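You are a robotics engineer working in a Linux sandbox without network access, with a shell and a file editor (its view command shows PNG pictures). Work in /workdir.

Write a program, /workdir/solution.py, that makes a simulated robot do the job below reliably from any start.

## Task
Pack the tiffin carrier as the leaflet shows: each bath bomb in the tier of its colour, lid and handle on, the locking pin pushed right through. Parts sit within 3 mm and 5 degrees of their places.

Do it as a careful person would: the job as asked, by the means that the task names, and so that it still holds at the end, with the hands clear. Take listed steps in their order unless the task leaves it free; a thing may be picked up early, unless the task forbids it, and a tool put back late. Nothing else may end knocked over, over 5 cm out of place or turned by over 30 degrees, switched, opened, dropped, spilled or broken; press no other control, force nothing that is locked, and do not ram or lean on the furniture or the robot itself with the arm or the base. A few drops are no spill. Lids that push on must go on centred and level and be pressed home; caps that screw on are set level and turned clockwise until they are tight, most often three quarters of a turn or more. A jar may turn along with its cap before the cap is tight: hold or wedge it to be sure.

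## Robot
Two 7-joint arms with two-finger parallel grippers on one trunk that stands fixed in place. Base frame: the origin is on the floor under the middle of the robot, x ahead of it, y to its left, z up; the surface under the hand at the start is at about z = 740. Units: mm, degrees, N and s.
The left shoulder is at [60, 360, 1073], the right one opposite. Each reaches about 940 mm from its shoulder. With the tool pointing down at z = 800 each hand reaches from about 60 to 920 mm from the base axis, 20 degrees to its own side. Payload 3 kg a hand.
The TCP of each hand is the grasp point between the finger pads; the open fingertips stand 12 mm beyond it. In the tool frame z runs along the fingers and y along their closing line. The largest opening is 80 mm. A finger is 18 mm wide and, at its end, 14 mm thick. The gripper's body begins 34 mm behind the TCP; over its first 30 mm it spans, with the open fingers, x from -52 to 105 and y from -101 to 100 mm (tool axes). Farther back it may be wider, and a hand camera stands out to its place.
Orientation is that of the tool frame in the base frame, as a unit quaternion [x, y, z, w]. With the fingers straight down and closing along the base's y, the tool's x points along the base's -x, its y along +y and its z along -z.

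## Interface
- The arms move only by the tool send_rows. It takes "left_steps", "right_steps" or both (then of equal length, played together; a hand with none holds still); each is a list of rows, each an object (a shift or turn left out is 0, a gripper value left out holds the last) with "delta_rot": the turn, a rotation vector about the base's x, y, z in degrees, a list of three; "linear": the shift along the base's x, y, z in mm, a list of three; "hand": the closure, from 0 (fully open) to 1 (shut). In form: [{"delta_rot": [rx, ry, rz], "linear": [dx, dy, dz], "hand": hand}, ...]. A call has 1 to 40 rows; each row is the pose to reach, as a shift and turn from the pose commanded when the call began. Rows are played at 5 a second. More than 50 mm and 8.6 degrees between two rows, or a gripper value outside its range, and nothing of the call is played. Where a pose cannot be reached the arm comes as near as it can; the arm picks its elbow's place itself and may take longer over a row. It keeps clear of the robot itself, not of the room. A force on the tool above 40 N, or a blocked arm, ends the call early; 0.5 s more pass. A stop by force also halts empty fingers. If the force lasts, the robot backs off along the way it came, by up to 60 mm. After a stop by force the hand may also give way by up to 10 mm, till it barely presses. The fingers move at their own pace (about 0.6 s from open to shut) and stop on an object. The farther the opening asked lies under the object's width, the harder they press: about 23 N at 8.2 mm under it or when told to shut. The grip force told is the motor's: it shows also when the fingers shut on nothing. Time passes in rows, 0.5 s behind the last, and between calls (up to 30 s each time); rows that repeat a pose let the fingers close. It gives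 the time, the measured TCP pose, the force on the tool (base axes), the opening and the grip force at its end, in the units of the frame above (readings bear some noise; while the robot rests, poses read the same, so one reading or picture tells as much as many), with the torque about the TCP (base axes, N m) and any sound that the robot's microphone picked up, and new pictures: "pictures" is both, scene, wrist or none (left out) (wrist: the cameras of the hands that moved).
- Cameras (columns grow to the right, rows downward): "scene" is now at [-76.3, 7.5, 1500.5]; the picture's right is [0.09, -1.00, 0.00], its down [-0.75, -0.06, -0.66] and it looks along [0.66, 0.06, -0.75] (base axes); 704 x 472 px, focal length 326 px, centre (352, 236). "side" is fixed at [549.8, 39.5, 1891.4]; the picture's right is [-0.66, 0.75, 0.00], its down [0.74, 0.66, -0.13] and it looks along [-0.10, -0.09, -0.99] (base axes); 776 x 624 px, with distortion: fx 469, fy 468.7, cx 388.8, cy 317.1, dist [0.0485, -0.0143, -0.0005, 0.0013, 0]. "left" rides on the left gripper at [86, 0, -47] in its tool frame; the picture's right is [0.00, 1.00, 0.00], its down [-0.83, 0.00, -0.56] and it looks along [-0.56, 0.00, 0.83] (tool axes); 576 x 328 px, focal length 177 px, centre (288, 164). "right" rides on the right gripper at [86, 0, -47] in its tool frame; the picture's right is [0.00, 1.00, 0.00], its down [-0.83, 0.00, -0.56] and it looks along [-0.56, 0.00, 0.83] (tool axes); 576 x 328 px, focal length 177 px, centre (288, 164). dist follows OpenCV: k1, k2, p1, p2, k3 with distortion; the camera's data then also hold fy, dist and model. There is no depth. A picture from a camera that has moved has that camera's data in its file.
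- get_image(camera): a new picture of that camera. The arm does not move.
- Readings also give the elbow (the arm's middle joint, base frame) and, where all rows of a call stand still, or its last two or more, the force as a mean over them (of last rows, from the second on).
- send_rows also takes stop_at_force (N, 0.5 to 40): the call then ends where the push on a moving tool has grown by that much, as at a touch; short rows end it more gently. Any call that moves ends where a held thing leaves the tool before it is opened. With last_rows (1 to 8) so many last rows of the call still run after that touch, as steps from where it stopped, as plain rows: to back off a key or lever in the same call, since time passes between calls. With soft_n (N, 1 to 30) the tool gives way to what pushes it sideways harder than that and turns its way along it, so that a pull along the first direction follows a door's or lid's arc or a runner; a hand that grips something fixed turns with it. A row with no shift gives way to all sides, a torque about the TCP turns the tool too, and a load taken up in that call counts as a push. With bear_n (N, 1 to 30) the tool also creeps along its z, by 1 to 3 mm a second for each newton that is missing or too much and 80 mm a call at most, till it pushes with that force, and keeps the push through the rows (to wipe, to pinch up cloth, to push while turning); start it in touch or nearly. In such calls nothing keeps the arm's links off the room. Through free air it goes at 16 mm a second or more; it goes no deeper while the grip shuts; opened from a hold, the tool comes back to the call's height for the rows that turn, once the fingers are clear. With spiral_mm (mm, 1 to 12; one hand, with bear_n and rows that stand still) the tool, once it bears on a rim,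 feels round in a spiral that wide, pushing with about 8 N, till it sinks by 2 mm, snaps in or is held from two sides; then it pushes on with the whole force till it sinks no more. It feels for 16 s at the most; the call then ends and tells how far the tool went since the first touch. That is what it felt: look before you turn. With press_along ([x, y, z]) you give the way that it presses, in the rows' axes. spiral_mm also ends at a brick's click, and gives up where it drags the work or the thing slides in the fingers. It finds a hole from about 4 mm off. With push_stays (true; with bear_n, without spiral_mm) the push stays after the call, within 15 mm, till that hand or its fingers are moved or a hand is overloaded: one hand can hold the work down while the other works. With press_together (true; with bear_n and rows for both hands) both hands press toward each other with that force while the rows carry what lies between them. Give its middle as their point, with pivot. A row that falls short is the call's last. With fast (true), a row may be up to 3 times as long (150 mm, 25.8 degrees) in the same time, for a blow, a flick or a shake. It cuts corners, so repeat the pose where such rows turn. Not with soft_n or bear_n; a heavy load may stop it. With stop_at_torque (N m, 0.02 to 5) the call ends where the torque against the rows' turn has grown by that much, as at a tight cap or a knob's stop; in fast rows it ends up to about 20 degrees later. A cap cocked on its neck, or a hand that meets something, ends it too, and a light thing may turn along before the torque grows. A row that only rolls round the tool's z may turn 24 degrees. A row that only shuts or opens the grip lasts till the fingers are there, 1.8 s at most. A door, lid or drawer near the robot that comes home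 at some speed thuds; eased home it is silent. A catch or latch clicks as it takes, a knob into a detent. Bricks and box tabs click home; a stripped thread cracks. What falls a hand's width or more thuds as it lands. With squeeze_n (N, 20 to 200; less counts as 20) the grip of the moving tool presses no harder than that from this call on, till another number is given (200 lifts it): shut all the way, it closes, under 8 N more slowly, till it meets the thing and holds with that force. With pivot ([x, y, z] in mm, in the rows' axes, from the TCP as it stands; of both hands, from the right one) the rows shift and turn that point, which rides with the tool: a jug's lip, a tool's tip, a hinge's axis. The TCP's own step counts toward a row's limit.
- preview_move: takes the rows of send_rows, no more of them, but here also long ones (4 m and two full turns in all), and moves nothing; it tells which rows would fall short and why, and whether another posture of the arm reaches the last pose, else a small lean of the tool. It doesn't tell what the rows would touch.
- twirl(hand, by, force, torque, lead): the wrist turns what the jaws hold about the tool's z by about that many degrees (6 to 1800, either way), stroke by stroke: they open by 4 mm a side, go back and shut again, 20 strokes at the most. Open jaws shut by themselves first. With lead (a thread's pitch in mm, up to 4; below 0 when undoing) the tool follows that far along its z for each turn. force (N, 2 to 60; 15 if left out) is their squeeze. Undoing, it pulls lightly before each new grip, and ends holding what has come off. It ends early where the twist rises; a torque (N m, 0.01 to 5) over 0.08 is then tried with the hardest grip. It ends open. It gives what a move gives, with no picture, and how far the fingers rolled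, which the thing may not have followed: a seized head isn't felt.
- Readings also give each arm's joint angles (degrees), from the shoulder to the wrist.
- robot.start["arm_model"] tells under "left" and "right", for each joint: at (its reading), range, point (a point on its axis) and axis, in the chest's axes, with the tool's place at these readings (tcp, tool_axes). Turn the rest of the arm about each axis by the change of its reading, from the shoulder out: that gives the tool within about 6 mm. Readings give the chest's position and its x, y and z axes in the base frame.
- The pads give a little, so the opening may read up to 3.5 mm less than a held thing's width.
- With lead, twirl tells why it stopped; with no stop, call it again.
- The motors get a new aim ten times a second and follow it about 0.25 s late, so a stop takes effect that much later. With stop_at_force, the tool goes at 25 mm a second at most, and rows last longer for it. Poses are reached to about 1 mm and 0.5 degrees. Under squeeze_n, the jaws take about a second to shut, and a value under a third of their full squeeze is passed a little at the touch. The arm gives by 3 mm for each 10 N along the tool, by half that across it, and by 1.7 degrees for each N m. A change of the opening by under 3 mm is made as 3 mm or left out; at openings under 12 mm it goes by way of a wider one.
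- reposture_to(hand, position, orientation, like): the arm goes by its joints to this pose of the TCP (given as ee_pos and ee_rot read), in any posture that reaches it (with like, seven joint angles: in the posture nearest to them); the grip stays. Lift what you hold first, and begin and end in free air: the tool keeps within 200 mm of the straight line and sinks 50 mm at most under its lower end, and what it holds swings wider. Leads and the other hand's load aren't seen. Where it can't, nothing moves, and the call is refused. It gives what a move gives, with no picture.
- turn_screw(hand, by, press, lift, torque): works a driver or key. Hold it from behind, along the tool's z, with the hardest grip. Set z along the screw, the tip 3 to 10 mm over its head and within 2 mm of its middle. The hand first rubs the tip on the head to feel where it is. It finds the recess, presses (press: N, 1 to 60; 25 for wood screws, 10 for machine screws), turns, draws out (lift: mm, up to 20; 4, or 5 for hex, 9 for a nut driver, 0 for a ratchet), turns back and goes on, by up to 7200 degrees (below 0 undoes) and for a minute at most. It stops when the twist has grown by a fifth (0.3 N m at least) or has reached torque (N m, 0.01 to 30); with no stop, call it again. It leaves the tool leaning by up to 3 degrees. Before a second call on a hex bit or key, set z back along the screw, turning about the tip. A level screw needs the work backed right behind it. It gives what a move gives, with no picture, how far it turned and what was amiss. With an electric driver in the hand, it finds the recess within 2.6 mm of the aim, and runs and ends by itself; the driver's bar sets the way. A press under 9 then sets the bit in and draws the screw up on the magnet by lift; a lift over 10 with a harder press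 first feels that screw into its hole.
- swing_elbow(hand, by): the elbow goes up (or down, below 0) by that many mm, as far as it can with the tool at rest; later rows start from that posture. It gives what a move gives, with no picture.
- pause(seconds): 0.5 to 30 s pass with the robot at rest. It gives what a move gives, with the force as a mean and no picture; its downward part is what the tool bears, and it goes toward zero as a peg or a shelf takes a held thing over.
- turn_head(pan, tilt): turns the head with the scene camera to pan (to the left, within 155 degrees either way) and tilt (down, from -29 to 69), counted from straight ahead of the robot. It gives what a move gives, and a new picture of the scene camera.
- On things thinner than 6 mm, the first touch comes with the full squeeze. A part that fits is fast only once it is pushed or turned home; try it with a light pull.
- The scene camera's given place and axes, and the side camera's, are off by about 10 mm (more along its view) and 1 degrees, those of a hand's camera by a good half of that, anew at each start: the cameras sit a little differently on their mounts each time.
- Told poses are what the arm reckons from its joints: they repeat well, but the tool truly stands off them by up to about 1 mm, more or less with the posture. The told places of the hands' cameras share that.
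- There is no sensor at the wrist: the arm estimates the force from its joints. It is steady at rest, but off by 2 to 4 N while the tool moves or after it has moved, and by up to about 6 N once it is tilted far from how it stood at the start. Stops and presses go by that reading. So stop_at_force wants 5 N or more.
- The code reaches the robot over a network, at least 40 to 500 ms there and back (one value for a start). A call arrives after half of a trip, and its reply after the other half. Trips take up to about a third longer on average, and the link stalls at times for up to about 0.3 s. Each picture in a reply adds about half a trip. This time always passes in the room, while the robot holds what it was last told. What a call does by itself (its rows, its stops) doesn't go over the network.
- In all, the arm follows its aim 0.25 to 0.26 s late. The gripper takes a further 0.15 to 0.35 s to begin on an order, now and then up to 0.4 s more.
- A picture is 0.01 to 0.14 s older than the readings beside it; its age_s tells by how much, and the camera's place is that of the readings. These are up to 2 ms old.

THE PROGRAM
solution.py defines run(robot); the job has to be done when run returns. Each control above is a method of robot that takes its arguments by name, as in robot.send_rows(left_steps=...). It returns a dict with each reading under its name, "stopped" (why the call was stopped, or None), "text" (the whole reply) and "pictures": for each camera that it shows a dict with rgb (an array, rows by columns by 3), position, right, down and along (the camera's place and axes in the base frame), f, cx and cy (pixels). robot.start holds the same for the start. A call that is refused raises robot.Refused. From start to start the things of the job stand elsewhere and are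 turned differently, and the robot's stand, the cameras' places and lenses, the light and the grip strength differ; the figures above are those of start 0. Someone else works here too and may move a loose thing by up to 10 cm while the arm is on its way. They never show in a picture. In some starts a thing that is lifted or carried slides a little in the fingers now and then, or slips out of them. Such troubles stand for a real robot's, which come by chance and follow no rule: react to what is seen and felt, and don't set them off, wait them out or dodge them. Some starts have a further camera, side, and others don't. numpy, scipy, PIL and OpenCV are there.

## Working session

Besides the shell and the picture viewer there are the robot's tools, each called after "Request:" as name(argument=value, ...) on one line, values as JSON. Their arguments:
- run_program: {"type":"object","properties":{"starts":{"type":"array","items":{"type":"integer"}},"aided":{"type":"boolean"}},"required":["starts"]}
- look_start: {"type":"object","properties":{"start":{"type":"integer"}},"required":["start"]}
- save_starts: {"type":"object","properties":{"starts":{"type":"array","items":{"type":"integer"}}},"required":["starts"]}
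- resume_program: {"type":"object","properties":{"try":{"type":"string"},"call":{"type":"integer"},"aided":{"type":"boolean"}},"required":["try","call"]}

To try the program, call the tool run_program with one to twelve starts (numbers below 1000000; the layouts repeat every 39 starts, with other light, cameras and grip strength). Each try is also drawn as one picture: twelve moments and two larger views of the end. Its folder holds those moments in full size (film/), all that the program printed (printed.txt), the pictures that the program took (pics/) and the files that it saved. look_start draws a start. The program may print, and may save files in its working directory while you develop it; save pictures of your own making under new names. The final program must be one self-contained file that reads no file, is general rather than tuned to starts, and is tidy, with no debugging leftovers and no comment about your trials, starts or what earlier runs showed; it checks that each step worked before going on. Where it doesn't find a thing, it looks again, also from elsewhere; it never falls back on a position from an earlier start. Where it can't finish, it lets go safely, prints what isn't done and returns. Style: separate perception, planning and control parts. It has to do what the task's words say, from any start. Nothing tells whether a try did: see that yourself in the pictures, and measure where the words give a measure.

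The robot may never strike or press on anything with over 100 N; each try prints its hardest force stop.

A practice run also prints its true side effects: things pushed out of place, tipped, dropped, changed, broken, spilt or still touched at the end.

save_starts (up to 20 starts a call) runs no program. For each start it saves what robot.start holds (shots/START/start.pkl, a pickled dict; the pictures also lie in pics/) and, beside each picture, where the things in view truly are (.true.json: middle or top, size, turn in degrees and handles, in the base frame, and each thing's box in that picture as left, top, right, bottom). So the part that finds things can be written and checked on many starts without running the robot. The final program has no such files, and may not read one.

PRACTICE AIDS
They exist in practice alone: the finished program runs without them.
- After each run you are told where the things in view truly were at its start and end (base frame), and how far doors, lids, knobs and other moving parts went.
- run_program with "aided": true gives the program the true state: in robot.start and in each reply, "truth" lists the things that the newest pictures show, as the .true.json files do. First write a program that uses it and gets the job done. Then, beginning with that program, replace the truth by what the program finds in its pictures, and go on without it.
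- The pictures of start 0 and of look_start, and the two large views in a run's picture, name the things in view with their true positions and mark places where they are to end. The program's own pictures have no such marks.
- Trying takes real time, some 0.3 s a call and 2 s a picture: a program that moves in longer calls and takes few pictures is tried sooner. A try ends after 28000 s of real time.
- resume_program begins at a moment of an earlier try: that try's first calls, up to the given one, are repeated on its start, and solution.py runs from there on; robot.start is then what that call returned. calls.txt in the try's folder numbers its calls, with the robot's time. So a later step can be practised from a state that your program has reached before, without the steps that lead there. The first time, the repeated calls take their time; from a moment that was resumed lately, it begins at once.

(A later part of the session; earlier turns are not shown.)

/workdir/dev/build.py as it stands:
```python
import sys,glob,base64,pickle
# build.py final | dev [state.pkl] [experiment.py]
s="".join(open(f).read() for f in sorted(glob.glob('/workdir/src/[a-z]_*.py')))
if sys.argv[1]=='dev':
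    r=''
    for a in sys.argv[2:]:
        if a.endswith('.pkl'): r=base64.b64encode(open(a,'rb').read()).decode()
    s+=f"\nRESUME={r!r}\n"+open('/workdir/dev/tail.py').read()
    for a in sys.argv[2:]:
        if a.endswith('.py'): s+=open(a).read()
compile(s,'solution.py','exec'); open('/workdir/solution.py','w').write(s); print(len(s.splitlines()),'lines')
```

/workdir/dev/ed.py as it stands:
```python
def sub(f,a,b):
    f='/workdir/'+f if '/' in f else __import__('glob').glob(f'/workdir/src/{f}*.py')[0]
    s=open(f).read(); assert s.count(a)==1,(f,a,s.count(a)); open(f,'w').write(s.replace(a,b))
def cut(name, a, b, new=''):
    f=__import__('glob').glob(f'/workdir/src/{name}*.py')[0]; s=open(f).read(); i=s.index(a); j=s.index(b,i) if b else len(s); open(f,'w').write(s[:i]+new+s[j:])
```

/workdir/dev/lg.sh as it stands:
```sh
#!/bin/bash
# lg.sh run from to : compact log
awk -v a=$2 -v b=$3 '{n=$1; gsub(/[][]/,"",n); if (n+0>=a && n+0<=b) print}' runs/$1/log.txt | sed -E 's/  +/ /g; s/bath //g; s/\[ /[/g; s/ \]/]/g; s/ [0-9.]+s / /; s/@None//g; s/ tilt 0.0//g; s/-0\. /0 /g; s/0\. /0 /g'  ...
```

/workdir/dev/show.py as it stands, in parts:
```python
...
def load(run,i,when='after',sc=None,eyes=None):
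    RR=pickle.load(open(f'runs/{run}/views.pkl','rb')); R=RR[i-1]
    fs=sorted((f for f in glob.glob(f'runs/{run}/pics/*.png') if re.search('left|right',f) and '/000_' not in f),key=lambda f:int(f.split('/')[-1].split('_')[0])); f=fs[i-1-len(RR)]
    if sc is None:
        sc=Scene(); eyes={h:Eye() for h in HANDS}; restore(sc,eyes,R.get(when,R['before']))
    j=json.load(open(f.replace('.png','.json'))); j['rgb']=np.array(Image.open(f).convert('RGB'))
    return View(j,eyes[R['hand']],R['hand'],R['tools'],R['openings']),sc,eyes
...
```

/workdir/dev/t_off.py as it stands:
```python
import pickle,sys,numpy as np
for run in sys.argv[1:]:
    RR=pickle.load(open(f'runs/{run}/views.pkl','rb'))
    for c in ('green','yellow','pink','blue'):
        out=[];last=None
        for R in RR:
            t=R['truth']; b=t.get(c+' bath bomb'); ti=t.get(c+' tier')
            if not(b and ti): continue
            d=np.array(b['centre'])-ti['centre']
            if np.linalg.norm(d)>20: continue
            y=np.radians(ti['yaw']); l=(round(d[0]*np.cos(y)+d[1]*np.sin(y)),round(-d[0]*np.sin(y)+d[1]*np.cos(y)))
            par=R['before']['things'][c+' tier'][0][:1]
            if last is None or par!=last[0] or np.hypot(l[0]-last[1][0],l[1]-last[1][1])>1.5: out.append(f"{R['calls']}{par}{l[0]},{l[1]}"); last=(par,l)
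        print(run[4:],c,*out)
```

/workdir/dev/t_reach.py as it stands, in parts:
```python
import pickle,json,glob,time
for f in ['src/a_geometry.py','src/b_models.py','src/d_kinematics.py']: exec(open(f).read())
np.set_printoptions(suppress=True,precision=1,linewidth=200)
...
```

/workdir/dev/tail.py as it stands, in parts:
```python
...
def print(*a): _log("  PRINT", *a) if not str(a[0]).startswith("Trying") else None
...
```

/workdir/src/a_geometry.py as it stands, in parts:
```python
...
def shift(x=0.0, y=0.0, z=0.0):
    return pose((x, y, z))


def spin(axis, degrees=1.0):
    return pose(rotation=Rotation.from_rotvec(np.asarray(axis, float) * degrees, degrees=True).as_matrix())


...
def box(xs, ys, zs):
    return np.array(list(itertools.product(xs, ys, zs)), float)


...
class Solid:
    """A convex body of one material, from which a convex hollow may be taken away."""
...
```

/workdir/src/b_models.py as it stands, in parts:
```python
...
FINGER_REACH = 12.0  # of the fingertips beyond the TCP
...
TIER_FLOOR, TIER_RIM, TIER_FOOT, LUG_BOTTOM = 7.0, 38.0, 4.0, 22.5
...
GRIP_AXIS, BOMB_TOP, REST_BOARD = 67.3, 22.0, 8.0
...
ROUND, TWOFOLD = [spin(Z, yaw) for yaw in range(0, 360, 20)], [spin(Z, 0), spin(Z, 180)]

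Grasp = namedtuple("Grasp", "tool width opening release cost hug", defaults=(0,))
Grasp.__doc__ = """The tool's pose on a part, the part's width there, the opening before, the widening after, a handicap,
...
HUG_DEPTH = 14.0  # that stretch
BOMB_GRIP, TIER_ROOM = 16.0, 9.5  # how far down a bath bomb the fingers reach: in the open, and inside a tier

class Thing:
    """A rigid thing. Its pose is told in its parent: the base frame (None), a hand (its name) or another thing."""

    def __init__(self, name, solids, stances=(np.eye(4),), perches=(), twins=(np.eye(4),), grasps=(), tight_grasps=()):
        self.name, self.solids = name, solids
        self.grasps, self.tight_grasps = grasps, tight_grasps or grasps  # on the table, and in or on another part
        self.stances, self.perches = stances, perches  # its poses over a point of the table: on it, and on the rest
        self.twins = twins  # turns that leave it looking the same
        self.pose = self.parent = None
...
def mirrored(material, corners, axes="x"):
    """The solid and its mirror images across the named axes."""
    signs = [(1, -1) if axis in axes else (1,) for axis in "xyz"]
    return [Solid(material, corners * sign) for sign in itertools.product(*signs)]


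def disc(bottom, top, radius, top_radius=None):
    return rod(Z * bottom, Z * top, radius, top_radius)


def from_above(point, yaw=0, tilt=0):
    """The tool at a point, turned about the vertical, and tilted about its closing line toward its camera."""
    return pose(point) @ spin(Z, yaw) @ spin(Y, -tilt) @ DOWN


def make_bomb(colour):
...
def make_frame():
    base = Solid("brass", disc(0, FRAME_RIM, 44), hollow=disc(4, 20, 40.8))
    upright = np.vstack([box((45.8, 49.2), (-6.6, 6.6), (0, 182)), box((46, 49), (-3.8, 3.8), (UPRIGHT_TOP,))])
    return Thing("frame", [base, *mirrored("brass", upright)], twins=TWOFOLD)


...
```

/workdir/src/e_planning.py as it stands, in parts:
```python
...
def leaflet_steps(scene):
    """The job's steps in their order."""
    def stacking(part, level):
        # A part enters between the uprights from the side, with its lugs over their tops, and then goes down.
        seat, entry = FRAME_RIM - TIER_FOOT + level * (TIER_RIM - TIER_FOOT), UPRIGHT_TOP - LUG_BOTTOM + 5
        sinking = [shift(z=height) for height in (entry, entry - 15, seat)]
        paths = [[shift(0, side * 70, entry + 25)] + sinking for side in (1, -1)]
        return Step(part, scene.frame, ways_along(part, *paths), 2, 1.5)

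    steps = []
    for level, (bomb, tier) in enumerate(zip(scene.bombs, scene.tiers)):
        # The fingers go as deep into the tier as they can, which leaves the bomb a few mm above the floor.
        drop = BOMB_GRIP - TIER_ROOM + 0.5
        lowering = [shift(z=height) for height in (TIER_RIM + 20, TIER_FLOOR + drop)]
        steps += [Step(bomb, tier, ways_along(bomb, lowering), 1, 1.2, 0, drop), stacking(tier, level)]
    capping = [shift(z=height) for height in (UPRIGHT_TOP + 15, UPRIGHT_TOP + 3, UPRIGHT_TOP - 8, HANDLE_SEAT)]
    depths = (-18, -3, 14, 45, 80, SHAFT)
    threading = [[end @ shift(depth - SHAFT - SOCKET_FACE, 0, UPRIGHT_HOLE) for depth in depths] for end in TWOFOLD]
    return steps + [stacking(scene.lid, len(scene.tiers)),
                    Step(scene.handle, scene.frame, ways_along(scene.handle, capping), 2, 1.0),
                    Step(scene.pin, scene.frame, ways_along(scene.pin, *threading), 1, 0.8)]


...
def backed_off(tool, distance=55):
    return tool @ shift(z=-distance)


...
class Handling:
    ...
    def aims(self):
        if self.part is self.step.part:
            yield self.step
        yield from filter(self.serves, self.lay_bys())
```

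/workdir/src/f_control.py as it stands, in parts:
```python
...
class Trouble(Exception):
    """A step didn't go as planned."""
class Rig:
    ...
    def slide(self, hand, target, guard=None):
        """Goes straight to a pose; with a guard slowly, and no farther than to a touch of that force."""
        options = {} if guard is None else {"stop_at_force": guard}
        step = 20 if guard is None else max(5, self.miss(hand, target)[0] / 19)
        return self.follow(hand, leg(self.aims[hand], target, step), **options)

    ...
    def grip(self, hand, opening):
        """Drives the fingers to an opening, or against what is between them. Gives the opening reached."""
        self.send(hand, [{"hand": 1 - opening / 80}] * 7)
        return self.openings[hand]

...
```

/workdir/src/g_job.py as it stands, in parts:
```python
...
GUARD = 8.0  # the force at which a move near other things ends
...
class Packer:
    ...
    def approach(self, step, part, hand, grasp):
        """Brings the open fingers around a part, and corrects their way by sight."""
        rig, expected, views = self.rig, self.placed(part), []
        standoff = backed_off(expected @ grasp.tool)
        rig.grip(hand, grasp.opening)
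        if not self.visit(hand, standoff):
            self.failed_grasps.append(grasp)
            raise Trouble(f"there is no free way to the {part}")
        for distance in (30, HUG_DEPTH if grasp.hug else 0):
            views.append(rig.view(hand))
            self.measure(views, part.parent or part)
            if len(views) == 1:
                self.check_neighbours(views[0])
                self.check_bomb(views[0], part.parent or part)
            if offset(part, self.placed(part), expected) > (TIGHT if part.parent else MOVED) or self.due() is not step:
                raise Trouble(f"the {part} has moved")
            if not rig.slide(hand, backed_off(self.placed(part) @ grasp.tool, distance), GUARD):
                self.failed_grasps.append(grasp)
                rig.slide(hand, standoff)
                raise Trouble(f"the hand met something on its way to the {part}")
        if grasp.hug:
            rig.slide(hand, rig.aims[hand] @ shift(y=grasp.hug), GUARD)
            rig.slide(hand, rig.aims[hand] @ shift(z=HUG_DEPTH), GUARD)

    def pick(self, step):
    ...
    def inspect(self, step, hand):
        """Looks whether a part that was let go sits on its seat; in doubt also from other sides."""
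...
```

```bash
cd /workdir && grep -n -A14 "^def make_bomb" runs/027_start1/solution.py; grep -n -A12 "^def make_tier" runs/027_start1/solution.py; grep -n -A16 "def let_go" runs/027_start1/solution.py; grep -n -B1 -A6 "for level, (bomb" runs/027_start1/solution.py; grep -n -E "TROUBLE|TRUEMOVE" runs/027_start*/log.txt | cut -c1-170
```

```text
257:def make_bomb(colour):
258-    # Only its top is gripped, for the fingers have little room inside the tier.
259-    grasps = [Grasp(from_above(Z * (BOMB_TOP - 9.5), yaw, tilt) @ shift(z=-FINGER_REACH), 47.5, 62, 3.1, abs(tilt))
260-              for yaw in range(0, 360, 20) for tilt in (0, -20, 20)]
261-    return Thing(f"{colour} bath bomb", [Solid(colour, disc(0, 20.5, 24.6, 23.3))], twins=ROUND, grasps=grasps)
262-
263-
264-def make_tier(colour):
265-    cup = Solid(colour, disc(TIER_FOOT, TIER_RIM, 44), hollow=disc(TIER_FLOOR, 60, 40.8))
266-    lug = np.vstack([box((42.6, 54), (7.8, 11.1), (LUG_BOTTOM + 4, 34)), box((42.6, 54), (10.7, 11.1), (LUG_BOTTOM,))])
267-    # The wall is pinched between the lugs, with the fingertips above the bath bomb.
268-    grasps = [Grasp(spin(Z, side + aside) @ from_above((0, 42.2, TIER_RIM - 6.7 + FINGER_REACH), yaw), 3.5, 16, 9, abs(aside))
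269-              for side in (0, 180) for aside in (0, -25, 25, -50, 50) for yaw in (0, 180)]
270-    solids = [cup, Solid(colour, disc(0, TIER_FOOT, 39.5)), *mirrored("brass", lug, "xy")]
271-    return Thing(f"{colour} tier", solids, twins=TWOFOLD, grasps=grasps)
264:def make_tier(colour):
265-    cup = Solid(colour, disc(TIER_FOOT, TIER_RIM, 44), hollow=disc(TIER_FLOOR, 60, 40.8))
266-    lug = np.vstack([box((42.6, 54), (7.8, 11.1), (LUG_BOTTOM + 4, 34)), box((42.6, 54), (10.7, 11.1), (LUG_BOTTOM,))])
267-    # The wall is pinched between the lugs, with the fingertips above the bath bomb.
268-    grasps = [Grasp(spin(Z, side + aside) @ from_above((0, 42.2, TIER_RIM - 6.7 + FINGER_REACH), yaw), 3.5, 16, 9, abs(aside))
269-              for side in (0, 180) for aside in (0, -25, 25, -50, 50) for yaw in (0, 180)]
270-    solids = [cup, Solid(colour, disc(0, TIER_FOOT, 39.5)), *mirrored("brass", lug, "xy")]
271-    return Thing(f"{colour} tier", solids, twins=TWOFOLD, grasps=grasps)
272-
273-
274-def make_frame():
275-    base = Solid("brass", disc(0, FRAME_RIM, 44), hollow=disc(4, 20, 40.8))
276-    upright = np.vstack([box((45.8, 49.2), (-6.6, 6.6), (0, 182)), box((46, 49), (-3.8, 3.8), (UPRIGHT_TOP,))])
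1564:    def let_go(self, step, seat):
1565-        part, hand, rig = step.part, step.part.parent, self.rig
1566-        rig.release(hand, self.grasp.release)
1567-        tool = rig.aims[hand]
1568-        if step.target in self.scene.tiers:  # there is so little room that the bomb or the tier may come along
1569-            rig.slide(hand, backed_off(tool, 11))
1570-            if rig.grip(hand, 40) > 44:
1571-                rig.grip(hand, 0)
1572-                raise Trouble(f"the {part} stayed in the fingers")
1573-        part.parent, part.pose = step.target, seat
1574-        rig.slide(hand, backed_off(tool))
1575-
1576-    def inspect(self, step, hand):
1577-        """Looks whether a part that was let go sits on its seat; in doubt also from other sides."""
1578-        part, scene, seat, views = step.part, self.scene, step.part.pose, []
1579-        lookouts = self.planner.side_views(hand, self.placed(part))
1580-        for view in itertools.chain([self.rig.view(hand)], self.pictures(lookouts)):
941-    steps = []
942:    for level, (bomb, tier) in enumerate(zip(scene.bombs, scene.tiers)):
943-        lowering = [shift(z=height) for height in (TIER_RIM + 24, TIER_FLOOR)]
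944-        steps += [Step(bomb, tier, ways_along(bomb, lowering), 1, 1.2, -1), stacking(tier, level)]
945-    capping = [shift(z=height) for height in (UPRIGHT_TOP + 15, UPRIGHT_TOP + 3, UPRIGHT_TOP - 8, HANDLE_SEAT)]
946-    depths = (-18, -3, 14, 45, 80, SHAFT)
947-    threading = [[end @ shift(depth - SHAFT - SOCKET_FACE, 0, UPRIGHT_HOLE) for depth in depths] for end in TWOFOLD]
948-    return steps + [stacking(scene.lid, len(scene.tiers)),
runs/027_start4/log.txt:222:[179]   TROUBLE the pink bath bomb has left the fingers
runs/027_start4/log.txt:229:[187]   TRUEMOVE pink bath bomb [297. -46. 751.  -2.   0.] -> [314. -46. 751.  -1.   0.] tool [214.7 -47.1 941.6]
runs/027_start4/log.txt:353:[282]   TROUBLE the blue bath bomb can't be made out in the hand
runs/027_start4/log.txt:361:[286]   TROUBLE the blue bath bomb can't be made out in the hand
runs/027_start4/log.txt:369:[290]   TROUBLE the blue bath bomb can't be made out in the hand
runs/027_start4/log.txt:377:[294]   TROUBLE the blue bath bomb can't be made out in the hand
runs/027_start4/log.txt:586:[438]   TROUBLE the locking pin isn't over its place
runs/027_start6/log.txt:44:[48]   TRUEMOVE yellow tier [ 562.  288.  759. -121.    0.] -> [ 520.  357.  759. -124.    0.] tool [567.6 272.1 817.1]
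runs/027_start6/log.txt:225:[175]   TROUBLE the pink bath bomb can't be made out in the hand
runs/027_start6/log.txt:233:[179]   TROUBLE the pink bath bomb can't be made out in the hand
runs/027_start6/log.txt:241:[183]   TROUBLE the pink bath bomb can't be made out in the hand
runs/027_start6/log.txt:249:[188]   TROUBLE the pink bath bomb can't be made out in the hand
runs/027_start6/log.txt:279:[211]   TROUBLE the left arm was stopped on its way: stopped in row 4 (left hand): the held thing left the tool; the commanded pose is now the
runs/027_start6/log.txt:281:[211]   TROUBLE the pink bath bomb has left the fingers
runs/027_start6/log.txt:476:[342]   TROUBLE the handle can't be taken as it seems to lie
runs/027_start7/log.txt:255:[217]   TROUBLE the left arm was stopped on its way: stopped in row 1 (left hand): the held thing left the tool; the commanded pose is now the
runs/027_start7/log.txt:257:[217]   TROUBLE the pink tier has left the fingers
runs/027_start7/log.txt:264:[221]   TRUEMOVE blue bath bomb [ 436. -115.  751.   -9.    0.] -> [ 427. -136.  751.  -14.    0.] tool [421.4 -45.  941.5]
runs/027_start7/log.txt:331:[271]   TROUBLE the right arm was stopped on its way: stopped in row 3 (right hand): the held thing left the tool; the commanded pose is now t
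runs/027_start7/log.txt:333:[271]   TROUBLE the blue bath bomb has left the fingers
runs/027_start7/log.txt:355:[291]   TROUBLE the hand met something on its way to the blue bath bomb
runs/027_start7/log.txt:365:[299]   TROUBLE the hand met something on its way to the blue bath bomb
runs/027_start7/log.txt:375:[308]   TROUBLE the hand met something on its way to the blue bath bomb
runs/027_start7/log.txt:385:[318]   TROUBLE the hand met something on its way to the blue bath bomb
runs/027_start7/log.txt:395:[328]   TROUBLE the hand met something on its way to the blue bath bomb
runs/027_start7/log.txt:405:[337]   TROUBLE the hand met something on its way to the blue bath bomb
runs/027_start7/log.txt:415:[348]   TROUBLE the hand met something on its way to the blue bath bomb
runs/027_start7/log.txt:425:[357]   TROUBLE the hand met something on its way to the blue bath bomb
runs/027_start7/log.txt:435:[369]   TROUBLE the hand met something on its way to the blue bath bomb
runs/027_start7/log.txt:445:[379]   TROUBLE the hand met something on its way to the blue bath bomb
runs/027_start7/log.txt:457:[390]   TROUBLE the hand met something on its way to the blue bath bomb
runs/027_start7/log.txt:468:[399]   TROUBLE the hand met something on its way to the blue bath bomb
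runs/027_start7/log.txt:477:[408]   TROUBLE the blue bath bomb isn't where it was
runs/027_start7/log.txt:495:[430]   TROUBLE the blue bath bomb isn't where it was
```

```bash
cd /workdir && grep -E "TROUBLE|TRUEMOVE|STOPPED|SOUND" runs/030_start{37,8,24,38}/log.txt | sed -E 's/  +/ /g; s/runs.030_//; s/.log.txt//' | cut -c1-170
```

```text
start37:[114] TROUBLE the green tier has moved
start37:[124] STOPPED send_rows stopped in row 5 (left hand): the force on the tool changed by as much as was asked; the c
start37:[125] TROUBLE the hand met something on its way to the green bath bomb
start37:[133] STOPPED send_rows stopped in row 6 (right hand): the force on the tool changed by as much as was asked; the 
start37:[134] TROUBLE the hand met something on its way to the green bath bomb
start37:[140] TROUBLE the green bath bomb has moved
start37:[159] STOPPED send_rows stopped in row 3 (left hand): the held thing left the tool; the commanded pose is now the 
start37:[188] STOPPED send_rows stopped in row 6 (right hand): the force on the tool changed by as much as was asked; the 
start37:[189] TROUBLE the hand met something on its way to the green bath bomb
start37:[197] STOPPED send_rows stopped in row 6 (right hand): the force on the tool changed by as much as was asked; the 
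start37:[198] TROUBLE the hand met something on its way to the green bath bomb
start37:[206] TRUEMOVE green tier [501. 5. 759. 4. 0.] -> [ 401. -429. 1301. -129. 6.] tool [501.9 4.7 827.9]
start37:[206] TROUBLE the green tier isn't where it was
start37:[221] TRUEMOVE green tier [ 401. -429. 1301. -129. 6.] -> [ 456. 6. 862. -129. 13.] tool [452.6 4.6 891.7]
start37:[223] TRUEMOVE green tier [ 456. 6. 862. -129. 13.] -> [508. -40. 862. -29. 13.] tool [509.6 -42.9 892.4]
start37:[225] SOUND ['heard: thud']
start37:[228] TRUEMOVE green tier [508. -40. 862. -29. 13.] -> [540. -2. 759. 82. 0.] tool [546.6 20.3 891.7]
start37:[366] STOPPED send_rows stopped in row 5 (left hand): the force on the tool changed by as much as was asked; the c
start37:[367] TROUBLE the hand met something on its way to the pink bath bomb
start37:[372] TROUBLE the pink bath bomb has moved
start37:[433] STOPPED send_rows stopped in row 13 (left hand): the held thing left the tool; the commanded pose is now the
start37:[433] TROUBLE the left arm didn't get there: stopped in row 13 (left hand): the held thing left the tool; the commanded pose is now the measured one
start37:[433] TROUBLE the blue tier has left the fingers
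start37:[442] TROUBLE the blue tier has moved
start8:[85] STOPPED send_rows stopped in row 3 (left hand): the held thing left the tool; the commanded pose is now the 
start8:[85] TROUBLE the green tier has left the fingers
start8:[93] TROUBLE the green tier has moved
start8:[98] TROUBLE the green bath bomb has moved
start8:[104] STOPPED send_rows stopped in row 6 (left hand): the force on the tool changed by as much as was asked; the c
start8:[105] TROUBLE the hand met something on its way to the green bath bomb
start8:[111] TROUBLE the green bath bomb has moved
start8:[179] TROUBLE the green tier has moved
start8:[189] STOPPED send_rows stopped in row 6 (right hand): the force on the tool changed by as much as was asked; the 
start8:[190] TROUBLE the hand met something on its way to the green bath bomb
start8:[241] TROUBLE the yellow bath bomb stayed in the fingers
start8:[246] STOPPED send_rows stopped in row 10 (left hand): the force on the tool changed by as much as was asked; the 
start8:[255] TROUBLE the yellow bath bomb stayed in the fingers
start8:[260] STOPPED send_rows stopped in row 10 (left hand): the force on the tool changed by as much as was asked; the 
start8:[443] STOPPED send_rows stopped in row 3 (right hand): the held thing left the tool; the commanded pose is now the
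start8:[443] TROUBLE the right arm didn't get there: stopped in row 3 (right hand): the held thing left the tool; the commanded pose is now the measured one
start8:[443] TROUBLE the handle has left the fingers
start8:[512] STOPPED send_rows stopped in row 10 (right hand): the held thing left the tool; the commanded pose is now th
start8:[512] SOUND ['heard: thud']
start8:[512] TROUBLE the right arm didn't get there: stopped in row 10 (right hand): the held thing left the tool; the commanded pose is now the measured one
start8:[512] TROUBLE the locking pin has left the fingers
start24:[120] TROUBLE the green bath bomb stayed in the fingers
start24:[132] TROUBLE the green bath bomb stayed in the fingers
start24:[138] STOPPED send_rows stopped in row 10 (left hand): the force on the tool changed by as much as was asked; the 
start24:[169] TROUBLE the green tier has moved
start24:[177] STOPPED send_rows stopped in row 6 (left hand): the force on the tool changed by as much as was asked; the c
start24:[178] TROUBLE the hand met something on its way to the green bath bomb
start24:[184] TROUBLE the green bath bomb has moved
start24:[190] STOPPED send_rows stopped in row 5 (left hand): the force on the tool changed by as much as was asked; the c
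start24:[191] TROUBLE the hand met something on its way to the green bath bomb
start38:[108] TROUBLE the green tier has moved
start38:[117] STOPPED send_rows stopped in row 6 (left hand): the force on the tool changed by as much as was asked; the c
start38:[118] TROUBLE the hand met something on its way to the green bath bomb
start38:[128] STOPPED send_rows stopped in row 5 (right hand): the force on the tool changed by as much as was asked; the 
start38:[129] TROUBLE the hand met something on its way to the green bath bomb
start38:[140] STOPPED send_rows stopped in row 5 (left hand): the force on the tool changed by as much as was asked; the c
start38:[141] TROUBLE the hand met something on its way to the green bath bomb
start38:[162] TROUBLE the green bath bomb stayed in the fingers
start38:[169] STOPPED send_rows stopped in row 10 (right hand): the force on the tool changed by as much as was asked; the
start38:[174] TROUBLE the green bath bomb stayed in the fingers
start38:[178] TRUEMOVE green tier [360. -22. 759. -2. 0.] -> [357. -25. 759. -2. 0.] tool [358.5 -27. 823. ]
start38:[181] STOPPED send_rows stopped in row 10 (right hand): the force on the tool changed by as much as was asked; the
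start38:[206] STOPPED send_rows stopped in row 6 (right hand): the force on the tool changed by as much as was asked; the 
start38:[207] TROUBLE the hand met something on its way to the green bath bomb
start38:[214] TROUBLE the green bath bomb has moved
```

```bash
cd /workdir && dev/lg.sh 030_start37 196 232 'xxx' 200 | head -70
```

```text
[196] pic [51, 52] green tier [501.2 4.5 740.] yaw 3.3 sup 0.94/273 ERR [0.2 -0.5 0.] -0.7
[197] STOPPED send_rows stopped in row 6 (right hand): the force on the tool changed by as much as was asked; the 
[197] slide False miss [-0.8 -1. -16.4 -0.2 0.3 -0.4] F [-0.3 -0.2 0.8]
[198] TROUBLE the hand met something on its way to the green bomb
[198] ADVANCE green bomb green tier []
[199] grip left 51.4 -> 51.5 0.1
[199] route right [500 5. 828.] [400 -430 1330.] [20] 0s
[202] go right [400 -430 1330.] [0.1 0.4] [-2 -33 -6 112 -3 101 -8] dq 9.0
[202] route left [400 430 1331.] [501. 4. 872.] [501. 4. 828.] [19, 2] 0s
[205] go left [501. 4. 828.] [0.7 0.3] [16 28 22 123 -19 32 5] dq 23.0
[206] TRUEMOVE green tier [501. 5. 759. 4. 0.] -> [401. -429. 1301. -129. 6.] tool [501.9 4.7 827.9]
[206] FIND [53] green tier False ERR [100.2 433.5 -542.] -47.7 T6
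[206] LOSE green tier {'name': 'green tier', 'centre': [401.0, -429.0, 1301.0], 'size': [108.0, 88.0, 38.0], 'yaw': -129.0, 'tilt': 6, 'foot_top_z': [1276.0, 1327.0]}
[206] TROUBLE the green tier isn't where it was
[206] ADVANCE green bomb green tier [green tier]
[206] route left [502. 5. 828.] [453. 4. 892.] [6] 0s
[207] go left [453. 4. 892.] [0.8 0.5] [23 13 19 132 -7 36 47] dq 19.0
[208] route left [453. 5. 893.] [464. -26. 892.] [6] 0s
[209] go left [464. -26. 892.] [0.3 0.3] [30 17 13 125 -6 38 88] dq 13.0
[210] FIND [54, 55] green tier False ERR [100.2 433.5 -542.] -47.7 T6
[210] route left [464. -26. 892.] [510 52. 937.] [510 52. 892.] [18, 2] 0s
[214] go left [510 52. 892.] [0.6 0.4] [5 17 29 128 -14 38 -55] dq 29.0
[215] FIND [54, 55, 56] green tier False ERR [100.2 433.5 -542.] -47.7 T6
[215] route left [510 52. 892.] [400 430 1330.] [17] 0s
[216] go left [400 430 1330.] [0.5 0.4] [-24 -33 7 112 4 101 -16] dq 12.0
[216] route right [400 -430 1330.] [453. 4. 892.] [18] 0s
[220] go right [453. 4. 892.] [0.5 0.4] [15 15 27 130 -12 36 51] dq 28.0
[221] TRUEMOVE green tier [401. -429. 1301. -129. 6.] -> [456. 6. 862. -129. 13.] tool [452.6 4.6 891.7]
[221] FIND [54, 55, 56, 57] green tier False ERR [45.2 -1.5 -103.] -47.7 T13
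[221] route right [453. 5. 892.] [510 -43. 892.] [13] 0s
[222] go right [510 -43. 892.] [0.4 0.4] [-4 20 39 126 -20 39 -51] dq 39.0
[223] TRUEMOVE green tier [456. 6. 862. -129. 13.] -> [508. -40 862. -29. 13.] tool [509.6 -42.9 892.4]
[223] FIND [54, 55, 56, 57, 58] green tier False ERR [-6.8 44.5 -103.] 32.3 T13
[223] route right [510 -43. 892.] [547. 21. 937.] [547. 21. 892.] [13, 2] 0s
[225] SOUND ['heard: thud']
[227] go right [547. 21. 892.] [0.7 0.3] [-9 38 52 110 -39 51 -137] dq 52.0
[228] TRUEMOVE green tier [508. -40 862. -29. 13.] -> [540 -2. 759. 82. 0.] tool [546.6 20.3 891.7]
[228] FIND [54, 55, 56, 57, 58, 59] green tier False ERR [-38.8 6.5 0.] -78.7
[228] route right [547. 20 892.] [400 -430 1330.] [26] 1s
[231] go right [400 -430 1330.] [0.6 0.3] [-66 -42 31 111 21 106 -36] dq 54.0
[232] reposture right [-11.3 -32.9 -0.1 112. -0.3 100.9 -11.5]
[232] route left [400 430 1329.] [400 330 1060.] [9] 0s
```

```bash
cd /workdir && for r in runs/02[6-9]* runs/030*; do echo "$r: $(grep -E 'has left the fingers' $r/log.txt | sed -E 's/ +TROUBLE the//; s/ has left the fingers//' | tr '\n' ' ') | $(grep -c 'left the tool' $r/log.txt)"; done
```

```text
runs/026_start3:  | 0
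runs/026_start6:  | 0
runs/027_start1:  | 1
runs/027_start2:  | 0
runs/027_start4: [179] pink bath bomb  | 1
runs/027_start5:  | 0
runs/027_start6: [211] pink bath bomb  | 2
runs/027_start7: [217] pink tier [271] blue bath bomb  | 4
runs/028_start11: [101] green bath bomb  | 2
runs/028_start16:  | 0
runs/028_start24:  | 0
runs/028_start30:  | 0
runs/028_start37: [177] pink bath bomb  | 2
runs/028_start7:  | 0
runs/029_start16:  | 0
runs/030_start13:  | 0
runs/030_start24:  | 0
runs/030_start37: [433] blue tier  | 3
runs/030_start38:  | 0
runs/030_start7:  | 0
runs/030_start8: [85] green tier [443] handle [512] locking pin  | 5
```

```bash
cd /workdir && dev/lg.sh 030_start8 226 275 'route\|  go' 150 | head -70; echo; grep -h -B3 -A1 "grip [a-z]* 40 " runs/027_start{1,5}/log.txt | sed -E 's/  +/ /g' | cut -c1-110 | head -42
```

```text
[226] pic [66] yellow bomb [382.8 -166.4 740.] yaw 88.3 sup 0.81/70 ERR [0.8 -0.4 -0.8]
[227] slide True miss [-0.1 -0.3 0.1 0.2 -0.2 0.2] F [-0.7 -0.7 1.2]
[228] pic [66, 67] yellow bomb [382.6 -166.5 740.] yaw 88.8 sup 0.77/150 ERR [0.6 -0.5 -0.8]
[229] slide True miss [0.5 -0.3 -0.4 0.2 -0.1 0.3] F [-1.1 -2.6 1.9]
[230] grip left 0 -> 47.7 41.1
[232] pic [68] yellow bomb@left slip [-0.4 0.3 1. 0.2 -0.8 0.1] sup 0.79/67 ERR [0.1 -0.7 -1.5]
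[232] cpu 2s
[232] ADVANCE yellow bomb left []
[234] go left [446. 91. 817.] [0.5 0.1] [4 19 27 142 -24 24 -37] dq 31.0
[234] align [0 0 58.]
[235] pic [69] yellow tier [446.2 90.7 740.] yaw 111.5 sup 0.74/106 ERR [1.2 0.7 0.] 0.5
[235] left [0.6 0.2 -0.3 -0.1 0.1 0.7]
[236] slide True miss [0.4 -0.3 -0.3 -0.1 0.1 -0.] F [-0.4 -0.6 1.5]
[237] pic [70] yellow tier [445.8 90.5 740.] yaw 110.5 sup 0.56/141 ERR [0.8 0.5 0.] -0.5
[237] at [0.5 0 14.3]
[238] grip left 50.6 -> 51.0 0.1
[240] grip left 40 -> 47.3 40.3
[241] grip left 0 -> 47.3 40.1
[241] TROUBLE the yellow bomb stayed in the fingers
[241] ADVANCE yellow bomb left []
[244] go left [445. 91. 817.] [0.6 0.3] [4 19 27 142 -24 24 -36] dq 31.0
[244] align [0 0 58.]
[245] pic [71] yellow tier [445.7 90.7 740.] yaw 110.6 sup 0.76/105 ERR [0.7 0.7 0.] -0.4
[245] left [0.4 -0.1 0.1 -0.1 0.1 -0.1]
[246] STOPPED send_rows stopped in row 10 (left hand): the force on the tool changed by as much as was asked; the 
[246] slide False miss [0 0 -1.6 -0.1 0.1 -0.2] F [0.3 -3.3 -0.3]
[247] pic [72] yellow tier [445.8 90.4 740.] yaw 110.7 sup 0.59/148 ERR [0.8 0.4 0.] -0.3
[247] at [0 0 15.6]
[248] grip left 50.4 -> 48.0 8.1
[249] grip left 0 -> 47.3 40.9
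[250] grip left 50.4 -> 48.0 8.2
[251] grip left 0 -> 47.3 40.7
[252] grip left 50.9 -> 51.0 0.1
[254] grip left 40 -> 47.0 39.8
[255] grip left 0 -> 47.0 40.3
[255] TROUBLE the yellow bomb stayed in the fingers
[255] ADVANCE yellow bomb left []
[258] go left [446. 91. 817.] [0.6 0.1] [4 19 27 142 -24 24 -36] dq 31.0
[258] align [0 0 58.]
[259] pic [73] yellow tier [445.6 90.5 740.] yaw 110.9 sup 0.76/106 ERR [0.6 0.5 0.] -0.1
[259] left [0.3 0.1 0.3 -0.1 0.1 0.2]
[260] STOPPED send_rows stopped in row 10 (left hand): the force on the tool changed by as much as was asked; the 
[260] slide False miss [0 -0.1 -2.6 -0.1 0.1 0.] F [-1.9 -0.8 1.3]
[261] pic [74] yellow tier [445.9 90.3 740.] yaw 110.7 sup 0.66/145 ERR [0.9 0.3 0.] -0.3
[261] at [0.3 -0.1 16.6]
[262] grip left 50.1 -> 48.3 1.7
[263] grip left 0 -> 47.0 40.5
[264] grip left 50.1 -> 47.7 7.8
[265] grip left 0 -> 47.0 41.1
[266] grip left 50.6 -> 50.4 0.1
[268] grip left 40 -> 40.5 0.0
[270] pic [75] yellow tier [446. 90.4 740.] yaw 110.1 sup 0.80/137 ERR [1. 0.4 0.] 0.1
[270] in_tier 75 yellow tier True [1.5 -0.5] ERR [1. 0 -0.8]
[270] cpu True ERR [1. 0 -0.8]
[270] ADVANCE yellow tier None []
[271] grip right 13 -> 12.5 0.0
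[275] go left [400 430 1330.] [0.6 0.3] [-27 -34 10 112 5 101 -18] dq 15.0

[81] pic [26] green bath bomb@left slip [ 0.5 0.3 -0.8 1.1 -0.6 0. ] sup 0.00/0 ERR [-0.7 -0.8 -0.8] T1
[81] at [-0.2 0.9 7.9]
[82] grip left 50.8 -> 50.8 0.1
[84] grip left 40 -> 39.7 0.0
[86] pic [27] green tier@None [560.9 414.3 740. ] yaw 84.4 tilt 0.0 sup 0.90/180 ERR [-1.1 -0.7 0. ] 0.4
--
[127] grip left 50.5 -> 48.7 3.3
[128] grip left 0 -> 47.7 32.6
[129] grip left 50.5 -> 50.8 0.1
[131] grip left 40 -> 39.7 0.1
[133] pic [43] yellow tier@None [367.7 97.6 740. ] yaw 92.7 tilt 0.0 sup 0.87/164 ERR [-1.3 -0.4 0. ] -0.3
--
[183] pic [58] pink bath bomb@left slip [ 0.2 0.4 -0.5 0.5 -0.4 0. ] sup 0.00/0 ERR [-1. -0.7 -0.5]
[183] at [-0. -0.1 8.3]
[184] grip left 50.5 -> 50.5 0.1
[186] grip left 40 -> 39.4 0.1
[188] pic [59] pink tier@None [567.2 220.3 740. ] yaw -88.6 tilt 0.0 sup 0.84/180 ERR [-1.8 -0.7 0. ] 0.4
--
[235] grip right 50.5 -> 48.0 6.8
[236] grip right 0 -> 47.4 35.8
[237] grip right 51.0 -> 51.1 0.0
[239] grip right 40 -> 41.2 0.0
[241] pic [73] blue tier@None [331.9 250.4 740. ] yaw 177.5 tilt 0.0 sup 0.87/147 ERR [-1.1 -0.6 0. ] 0.5
--
[77] pic [25] green bath bomb@left slip [ 0.3 0.2 -0.7 0.3 0.2 -0. ] sup 0.00/0 ERR [ 0.7 -0.4 -1.1] T1
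[77] at [-0.6 -0.7 7.6]
[78] grip left 50.8 -> 50.4 0.1
[80] grip left 40 -> 39.6 0.1
[82] pic [26] green tier@None [596.6 368.6 740. ] yaw 84.5 tilt 0.0 sup 0.91/159 ERR [ 0.6 -0.4 0. ] -0.5
--
[127] pic [40] yellow bath bomb@left slip [ 0.2 -0.7 0.3 -0.5 -0.1 -0. ] sup 0.00/0 ERR [-0.1 0.2 -1. ]
[127] at [ 0.2 -0.2 7.8]
[128] grip left 50.7 -> 50.6 0.1
[130] grip left 40 -> 39.6 0.1
[132] pic [41] yellow tier@None [420.2 143.4 740. ] yaw 82.0 tilt 0.0 sup 0.86/143 ERR [ 0.2 -0.6 0. ] -0.0
--
[178] pic [57] pink bath bomb@left slip [ 0.4 0.4 0.3 0.3 -0.2 -0. ] sup 0.00/0 ERR [ 1.8 -0.4 -1.1]
[178] at [ 0.5 -0.6 7.6]
[179] grip left 50.8 -> 50.7 0.0
[181] grip left 40 -> 39.6 0.1
[183] pic [58] pink tier@None [591.8 154.7 740. ] yaw 18.3 tilt 0.0 sup 0.86/155 ERR [-0.2 -0.3 0. ] 0.3
--
```

```bash
cd /workdir && cat > dev/t_stick.py <<'EOF'
import pickle,sys,numpy as np
np.set_printoptions(precision=1,suppress=True)
run,c,a,b=sys.argv[1],sys.argv[2],int(sys.argv[3]),int(sys.argv[4])
for R in pickle.load(open(f'runs/{run}/views.pkl','rb')):
    if a<=R['calls']<=b:
        t=R['truth']; x=t.get(c+' bath bomb'); ti=t.get(c+' tier'); T=R['tools'][R['hand']]
        if x: print(R['calls'],R['index'],'bomb',x['centre'],x['size'],x['tilt'],'tier',ti and ti['centre'],'tcp',T[:3,3],'rel z',round(x['centre'][2]-T[2,3],1),round(R['openings'][R['hand']],1))
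EOF
python dev/t_stick.py 030_start8 yellow 226 272; python dev/t_stick.py 030_start24 green 105 145; grep -h "grip [a-z]* 5[01]\.[0-9] ->\|grip [a-z]* 40 " runs/030_start*/log.txt | awk '{printf "%s%s>%s(%s) ", ($4=="40"?"":"\n"), $4,$6,$7}' | awk 'NF>1 || /\([1-9]/' | tr '\n' '|' | cut -c1-2200
```

```text
226 66 bomb [382.0, -166.0, 751.0] [49.0, 49.0, 22.0] 0 tier [445.0, 90.0, 759.0] tcp [ 382.3 -164.9  812.6] rel z -61.6 62.4
228 67 bomb [382.0, -166.0, 751.0] [49.0, 49.0, 22.0] 0 tier [445.0, 90.0, 759.0] tcp [ 382.9 -166.1  787.9] rel z -36.9 62.4
232 68 bomb [383.0, -166.0, 786.0] [49.0, 49.0, 22.0] 0 tier [445.0, 90.0, 759.0] tcp [ 382.9 -166.2  793.2] rel z -7.2 47.7
235 69 bomb [445.0, 91.0, 810.0] [49.0, 49.0, 22.0] 1 tier [445.0, 90.0, 759.0] tcp [445.3  90.8 817.3] rel z -7.3 47.5
237 70 bomb [445.0, 91.0, 766.0] [49.0, 49.0, 22.0] 1 tier [445.0, 90.0, 759.0] tcp [445.3  91.2 773.3] rel z -7.3 47.5
245 71 bomb [445.0, 92.0, 800.0] [49.0, 49.0, 22.0] 0 tier [445.0, 90.0, 759.0] tcp [445.   91.1 816.9] rel z -16.9 47.3
247 72 bomb [445.0, 91.0, 758.0] [49.0, 49.0, 22.0] 0 tier [445.0, 90.0, 759.0] tcp [445.5  90.8 774.6] rel z -16.6 47.3
259 73 bomb [445.0, 91.0, 799.0] [49.0, 49.0, 22.0] 0 tier [445.0, 90.0, 759.0] tcp [445.   90.8 816.7] rel z -17.7 47.0
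261 74 bomb [445.0, 92.0, 758.0] [49.0, 49.0, 22.0] 0 tier [445.0, 90.0, 759.0] tcp [445.5  90.9 775.6] rel z -17.6 47.0
270 75 bomb [445.0, 92.0, 758.0] [49.0, 49.0, 22.0] 0 tier [445.0, 90.0, 759.0] tcp [445.6  90.6 830.6] rel z -72.6 40.5
106 28 bomb [641.0, 21.0, 751.0] [49.0, 49.0, 22.0] 0 tier [604.0, 394.0, 759.0] tcp [640.2  21.2 787.3] rel z -36.3 61.9
110 29 bomb [641.0, 21.0, 786.0] [49.0, 49.0, 22.0] 0 tier [604.0, 394.0, 759.0] tcp [641.2  21.3 792.5] rel z -6.5 47.9
114 30 bomb [604.0, 393.0, 809.0] [49.0, 49.0, 22.0] 1 tier [604.0, 394.0, 759.0] tcp [603.9 393.8 815.5] rel z -6.5 47.9
116 31 bomb [604.0, 393.0, 765.0] [49.0, 49.0, 22.0] 1 tier [604.0, 394.0, 759.0] tcp [604.  393.8 771.5] rel z -6.5 47.9
124 32 bomb [603.0, 393.0, 801.0] [49.0, 49.0, 22.0] 1 tier [605.0, 394.0, 759.0] tcp [603.6 393.9 815.9] rel z -14.9 47.6
126 33 bomb [604.0, 393.0, 801.0] [49.0, 49.0, 22.0] 1 tier [605.0, 394.0, 759.0] tcp [604.4 394.2 815.9] rel z -14.9 47.6
128 34 bomb [605.0, 394.0, 758.0] [49.0, 49.0, 22.0] 1 tier [606.0, 394.0, 759.0] tcp [604.5 394.4 773.3] rel z -15.3 47.6
137 35 bomb [605.0, 393.0, 802.0] [49.0, 49.0, 22.0] 0 tier [605.0, 394.0, 759.0] tcp [604.9 393.6 816.4] rel z -14.4 47.6
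139 36 bomb [605.0, 393.0, 758.0] [49.0, 49.0, 22.0] 0 tier [605.0, 394.0, 759.0] tcp [604.9 394.  772.9] rel z -14.9 47.6
50.9>51.5(0.2) 40>47.6(40.4) |50.7>48.4(7.2) |50.7>48.4(7.3) |51.2>51.5(0.0) 40>47.1(40.4) |50.2>48.6(1.9) |50.2>48.6(2.8) |50.7>48.1(7.1) |51.2>51.2(0.0) 40>40.3(0.1) |50.4>47.3(28.6) |50.4>51.2(0.0) 40>40.3(0.2) |50.7>51.2(0.0) 40>40.0(0.1) |50.7>50.7(0.0) 40>39.5(0.1) |51.0>51.4(0.1) 40>47.6(34.3) |50.7>51.1(0.1) 40>47.6(34.4) |50.7>48.3(7.5) |50.7>50.8(0.0) 40>39.5(0.0) |50.7>50.0(0.0) 40>39.9(0.1) |50.3>50.4(0.0) 40>40.2(0.0) |50.3>47.9(5.7) |50.3>47.9(6.1) |50.8>51.1(0.0) 40>40.2(0.2) |50.3>47.9(3.4) |50.3>47.9(7.0) |50.8>51.1(0.1) 40>40.2(0.1) |50.8>50.5(0.0) 40>39.8(0.1) |50.6>49.6(0.0) 40>39.5(0.0) |50.7>51.0(0.0) 40>39.9(0.1) |50.7>50.5(0.0) 40>39.6(0.1) |51.3>51.0(0.0) 40>41.3(0.1) |50.7>50.4(0.1) 40>40.5(0.1) |50.5>49.5(0.1) 40>46.9(37.7) |50.0>49.7(0.2) 40>46.9(38.3) |50.2>49.9(0.1) 40>40.0(0.0) |50.9>50.8(0.1) 40>41.2(0.0) |50.9>50.6(0.1) 40>39.8(0.1) |50.7>50.4(0.1) 40>40.5(0.1) |50.9>51.0(0.0) 40>40.0(0.0) |50.3>50.2(0.1) 40>40.2(0.1) |50.9>50.8(0.1) 40>39.8(0.0) |50.9>50.8(0.1) 40>39.8(0.1) |50.6>50.5(0.0) 40>39.5(0.0) |50.4>51.1(0.1) 40>40.0(0.0) |50.6>51.0(0.1) 40>47.3(40.3) |50.4>48.0(8.1) |50.4>48.0(8.2) |50.9>51.0(0.1) 40>47.0(39.8) |50.1>48.3(1.7) |50.1>47.7(7.8) |50.6>50.4(0.1) 40>40.5(0.0) |50.4>50.0(0.1) 40>40.3(0.1) |51.0>50.3(0.0) 40>39.9(0.0) |
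```

```bash
cd /workdir && cat > /tmp/ed1.py <<'EOF'
exec(open('dev/ed.py').read())
cut('b_models', 'Grasp = namedtuple(', 'class Thing:', '''Grasp = namedtuple("Grasp", "tool width opening release cost spread", defaults=(0,))
Grasp.__doc__ = """The tool's pose on a part, the part's width there, the opening before, the widening after, a handicap,
and, inside a tier, the opening to which the fingers spread for the last stretch of their way."""
LAST_STRETCH = 9.0
BOMB_GRIP = 14.0  # how far down a bath bomb the fingers reach


''')
cut('b_models', 'def make_bomb(colour):', 'def make_frame():', '''def make_bomb(colour):
    grasps = [Grasp(from_above(Z * (BOMB_TOP - BOMB_GRIP), yaw, tilt) @ shift(z=-FINGER_REACH), 47.5, 62, 4.5, abs(tilt))
              for yaw in range(0, 360, 20) for tilt in (0, -20, 20)]
    # Inside a tier the fingers have room only across the tier's middle. The bomb's x points away from there.
    tight = [Grasp(from_above((-aside, 0, BOMB_TOP + 1.5 - LAST_STRETCH + FINGER_REACH), yaw), 47.5, 44, 4.5, 0, 50.6)
             for aside in range(17) for yaw in (0, 180)]
    solids = [Solid(colour, disc(0, 20.5, 24.6, 23.3))]
    return Thing(f"{colour} bath bomb", solids, twins=ROUND, grasps=grasps, tight_grasps=tight)


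def make_tier(colour):
    cup = Solid(colour, disc(TIER_FOOT, TIER_RIM, 44), hollow=disc(TIER_FLOOR, 60, 40.8))
    lug = np.vstack([box((42.6, 54), (7.8, 11.1), (LUG_BOTTOM + 4, 34)), box((42.6, 54), (10.7, 11.1), (LUG_BOTTOM,))])
    # The wall is pinched between the lugs, with the fingertips just above the bath bomb.
    wall = (0, 42.2, TIER_FLOOR + BOMB_TOP + 1 + FINGER_REACH)
    grasps = [Grasp(spin(Z, side + aside) @ from_above(wall, yaw), 3.5, 16, 9, abs(aside))
              for side in (0, 180) for aside in (0, -25, 25, -50, 50) for yaw in (0, 180)]
    solids = [cup, Solid(colour, disc(0, TIER_FOOT, 39.5)), *mirrored("brass", lug, "xy")]
    return Thing(f"{colour} tier", solids, twins=TWOFOLD, grasps=grasps)


''')
sub('e_planning', '''        # The fingers go as deep into the tier as they can, which leaves the bomb a few mm above the floor.
        drop = BOMB_GRIP - TIER_ROOM + 0.5
''', '''        # The fingers can barely open in a tier, so the bomb is let go where it will sink just clear of their tips.
        drop = BOMB_GRIP + 1
''')
sub('g_job', 'for distance in (30, HUG_DEPTH if grasp.hug else 0):', 'for distance in (30, LAST_STRETCH if grasp.spread else 0):')
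sub('g_job', '''        if grasp.hug:
            rig.slide(hand, rig.aims[hand] @ shift(y=grasp.hug), GUARD)
            rig.slide(hand, rig.aims[hand] @ shift(z=HUG_DEPTH), GUARD)
''', '''        if grasp.spread:
            rig.grip(hand, grasp.spread)
            rig.slide(hand, rig.aims[hand] @ shift(z=LAST_STRETCH), GUARD)
''')
cut('g_job', '        tool = rig.aims[hand]\n        if step.target in self.scene.tiers:', '    def inspect(', '''        if step.target in self.scene.tiers and rig.grip(hand, 40) > 44:  # narrowed, they don't lift the tier along
            rig.grip(hand, 0)
            raise Trouble(f"the {part} stayed in the fingers")
        part.parent, part.pose = step.target, seat
        rig.slide(hand, backed_off(rig.aims[hand]))

''')
EOF
python /tmp/ed1.py && grep -n "HUG\|hug\|TIER_ROOM" src/*.py dev/tail.py; sed -n '/def let_go/,/def inspect/p' src/g_job.py; python dev/build.py dev; python dev/t_off.py 030_start8 030_start38 | cut -c1-200
```

```text
    def let_go(self, step, seat):
        part, hand, rig = step.part, step.part.parent, self.rig
        rig.release(hand, self.grasp.release)
        if step.target in self.scene.tiers and rig.grip(hand, 40) > 44:  # narrowed, they don't lift the tier along
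            rig.grip(hand, 0)
            raise Trouble(f"the {part} stayed in the fingers")
        part.parent, part.pose = step.target, seat
        rig.slide(hand, backed_off(rig.aims[hand]))

    def inspect(self, step, hand):
1848 lines
start8 green 68N1,0 88N1,16 147N-1,1 164l-1,-1 174N-1,-5 203r-1,-5 218f-1,-5
start8 yellow 237N-1,0 287r-2,0 301f-2,-4
start8 pink 319N-1,0 335l0,1 348f-1,3
start8 blue 368N0,-1 389r0,0 402f0,5
start38 green 73N-1,-1 78N0,1 90l-1,-1 99N0,6 158N0,0 187N1,4 229r0,4 241f0,3
start38 yellow 261N0,0 277l1,0 295f1,8
start38 pink 312N1,0 331l0,1 349f1,-7
start38 blue 390N0,0 395N0,2 406l0,2 423f1,4
```

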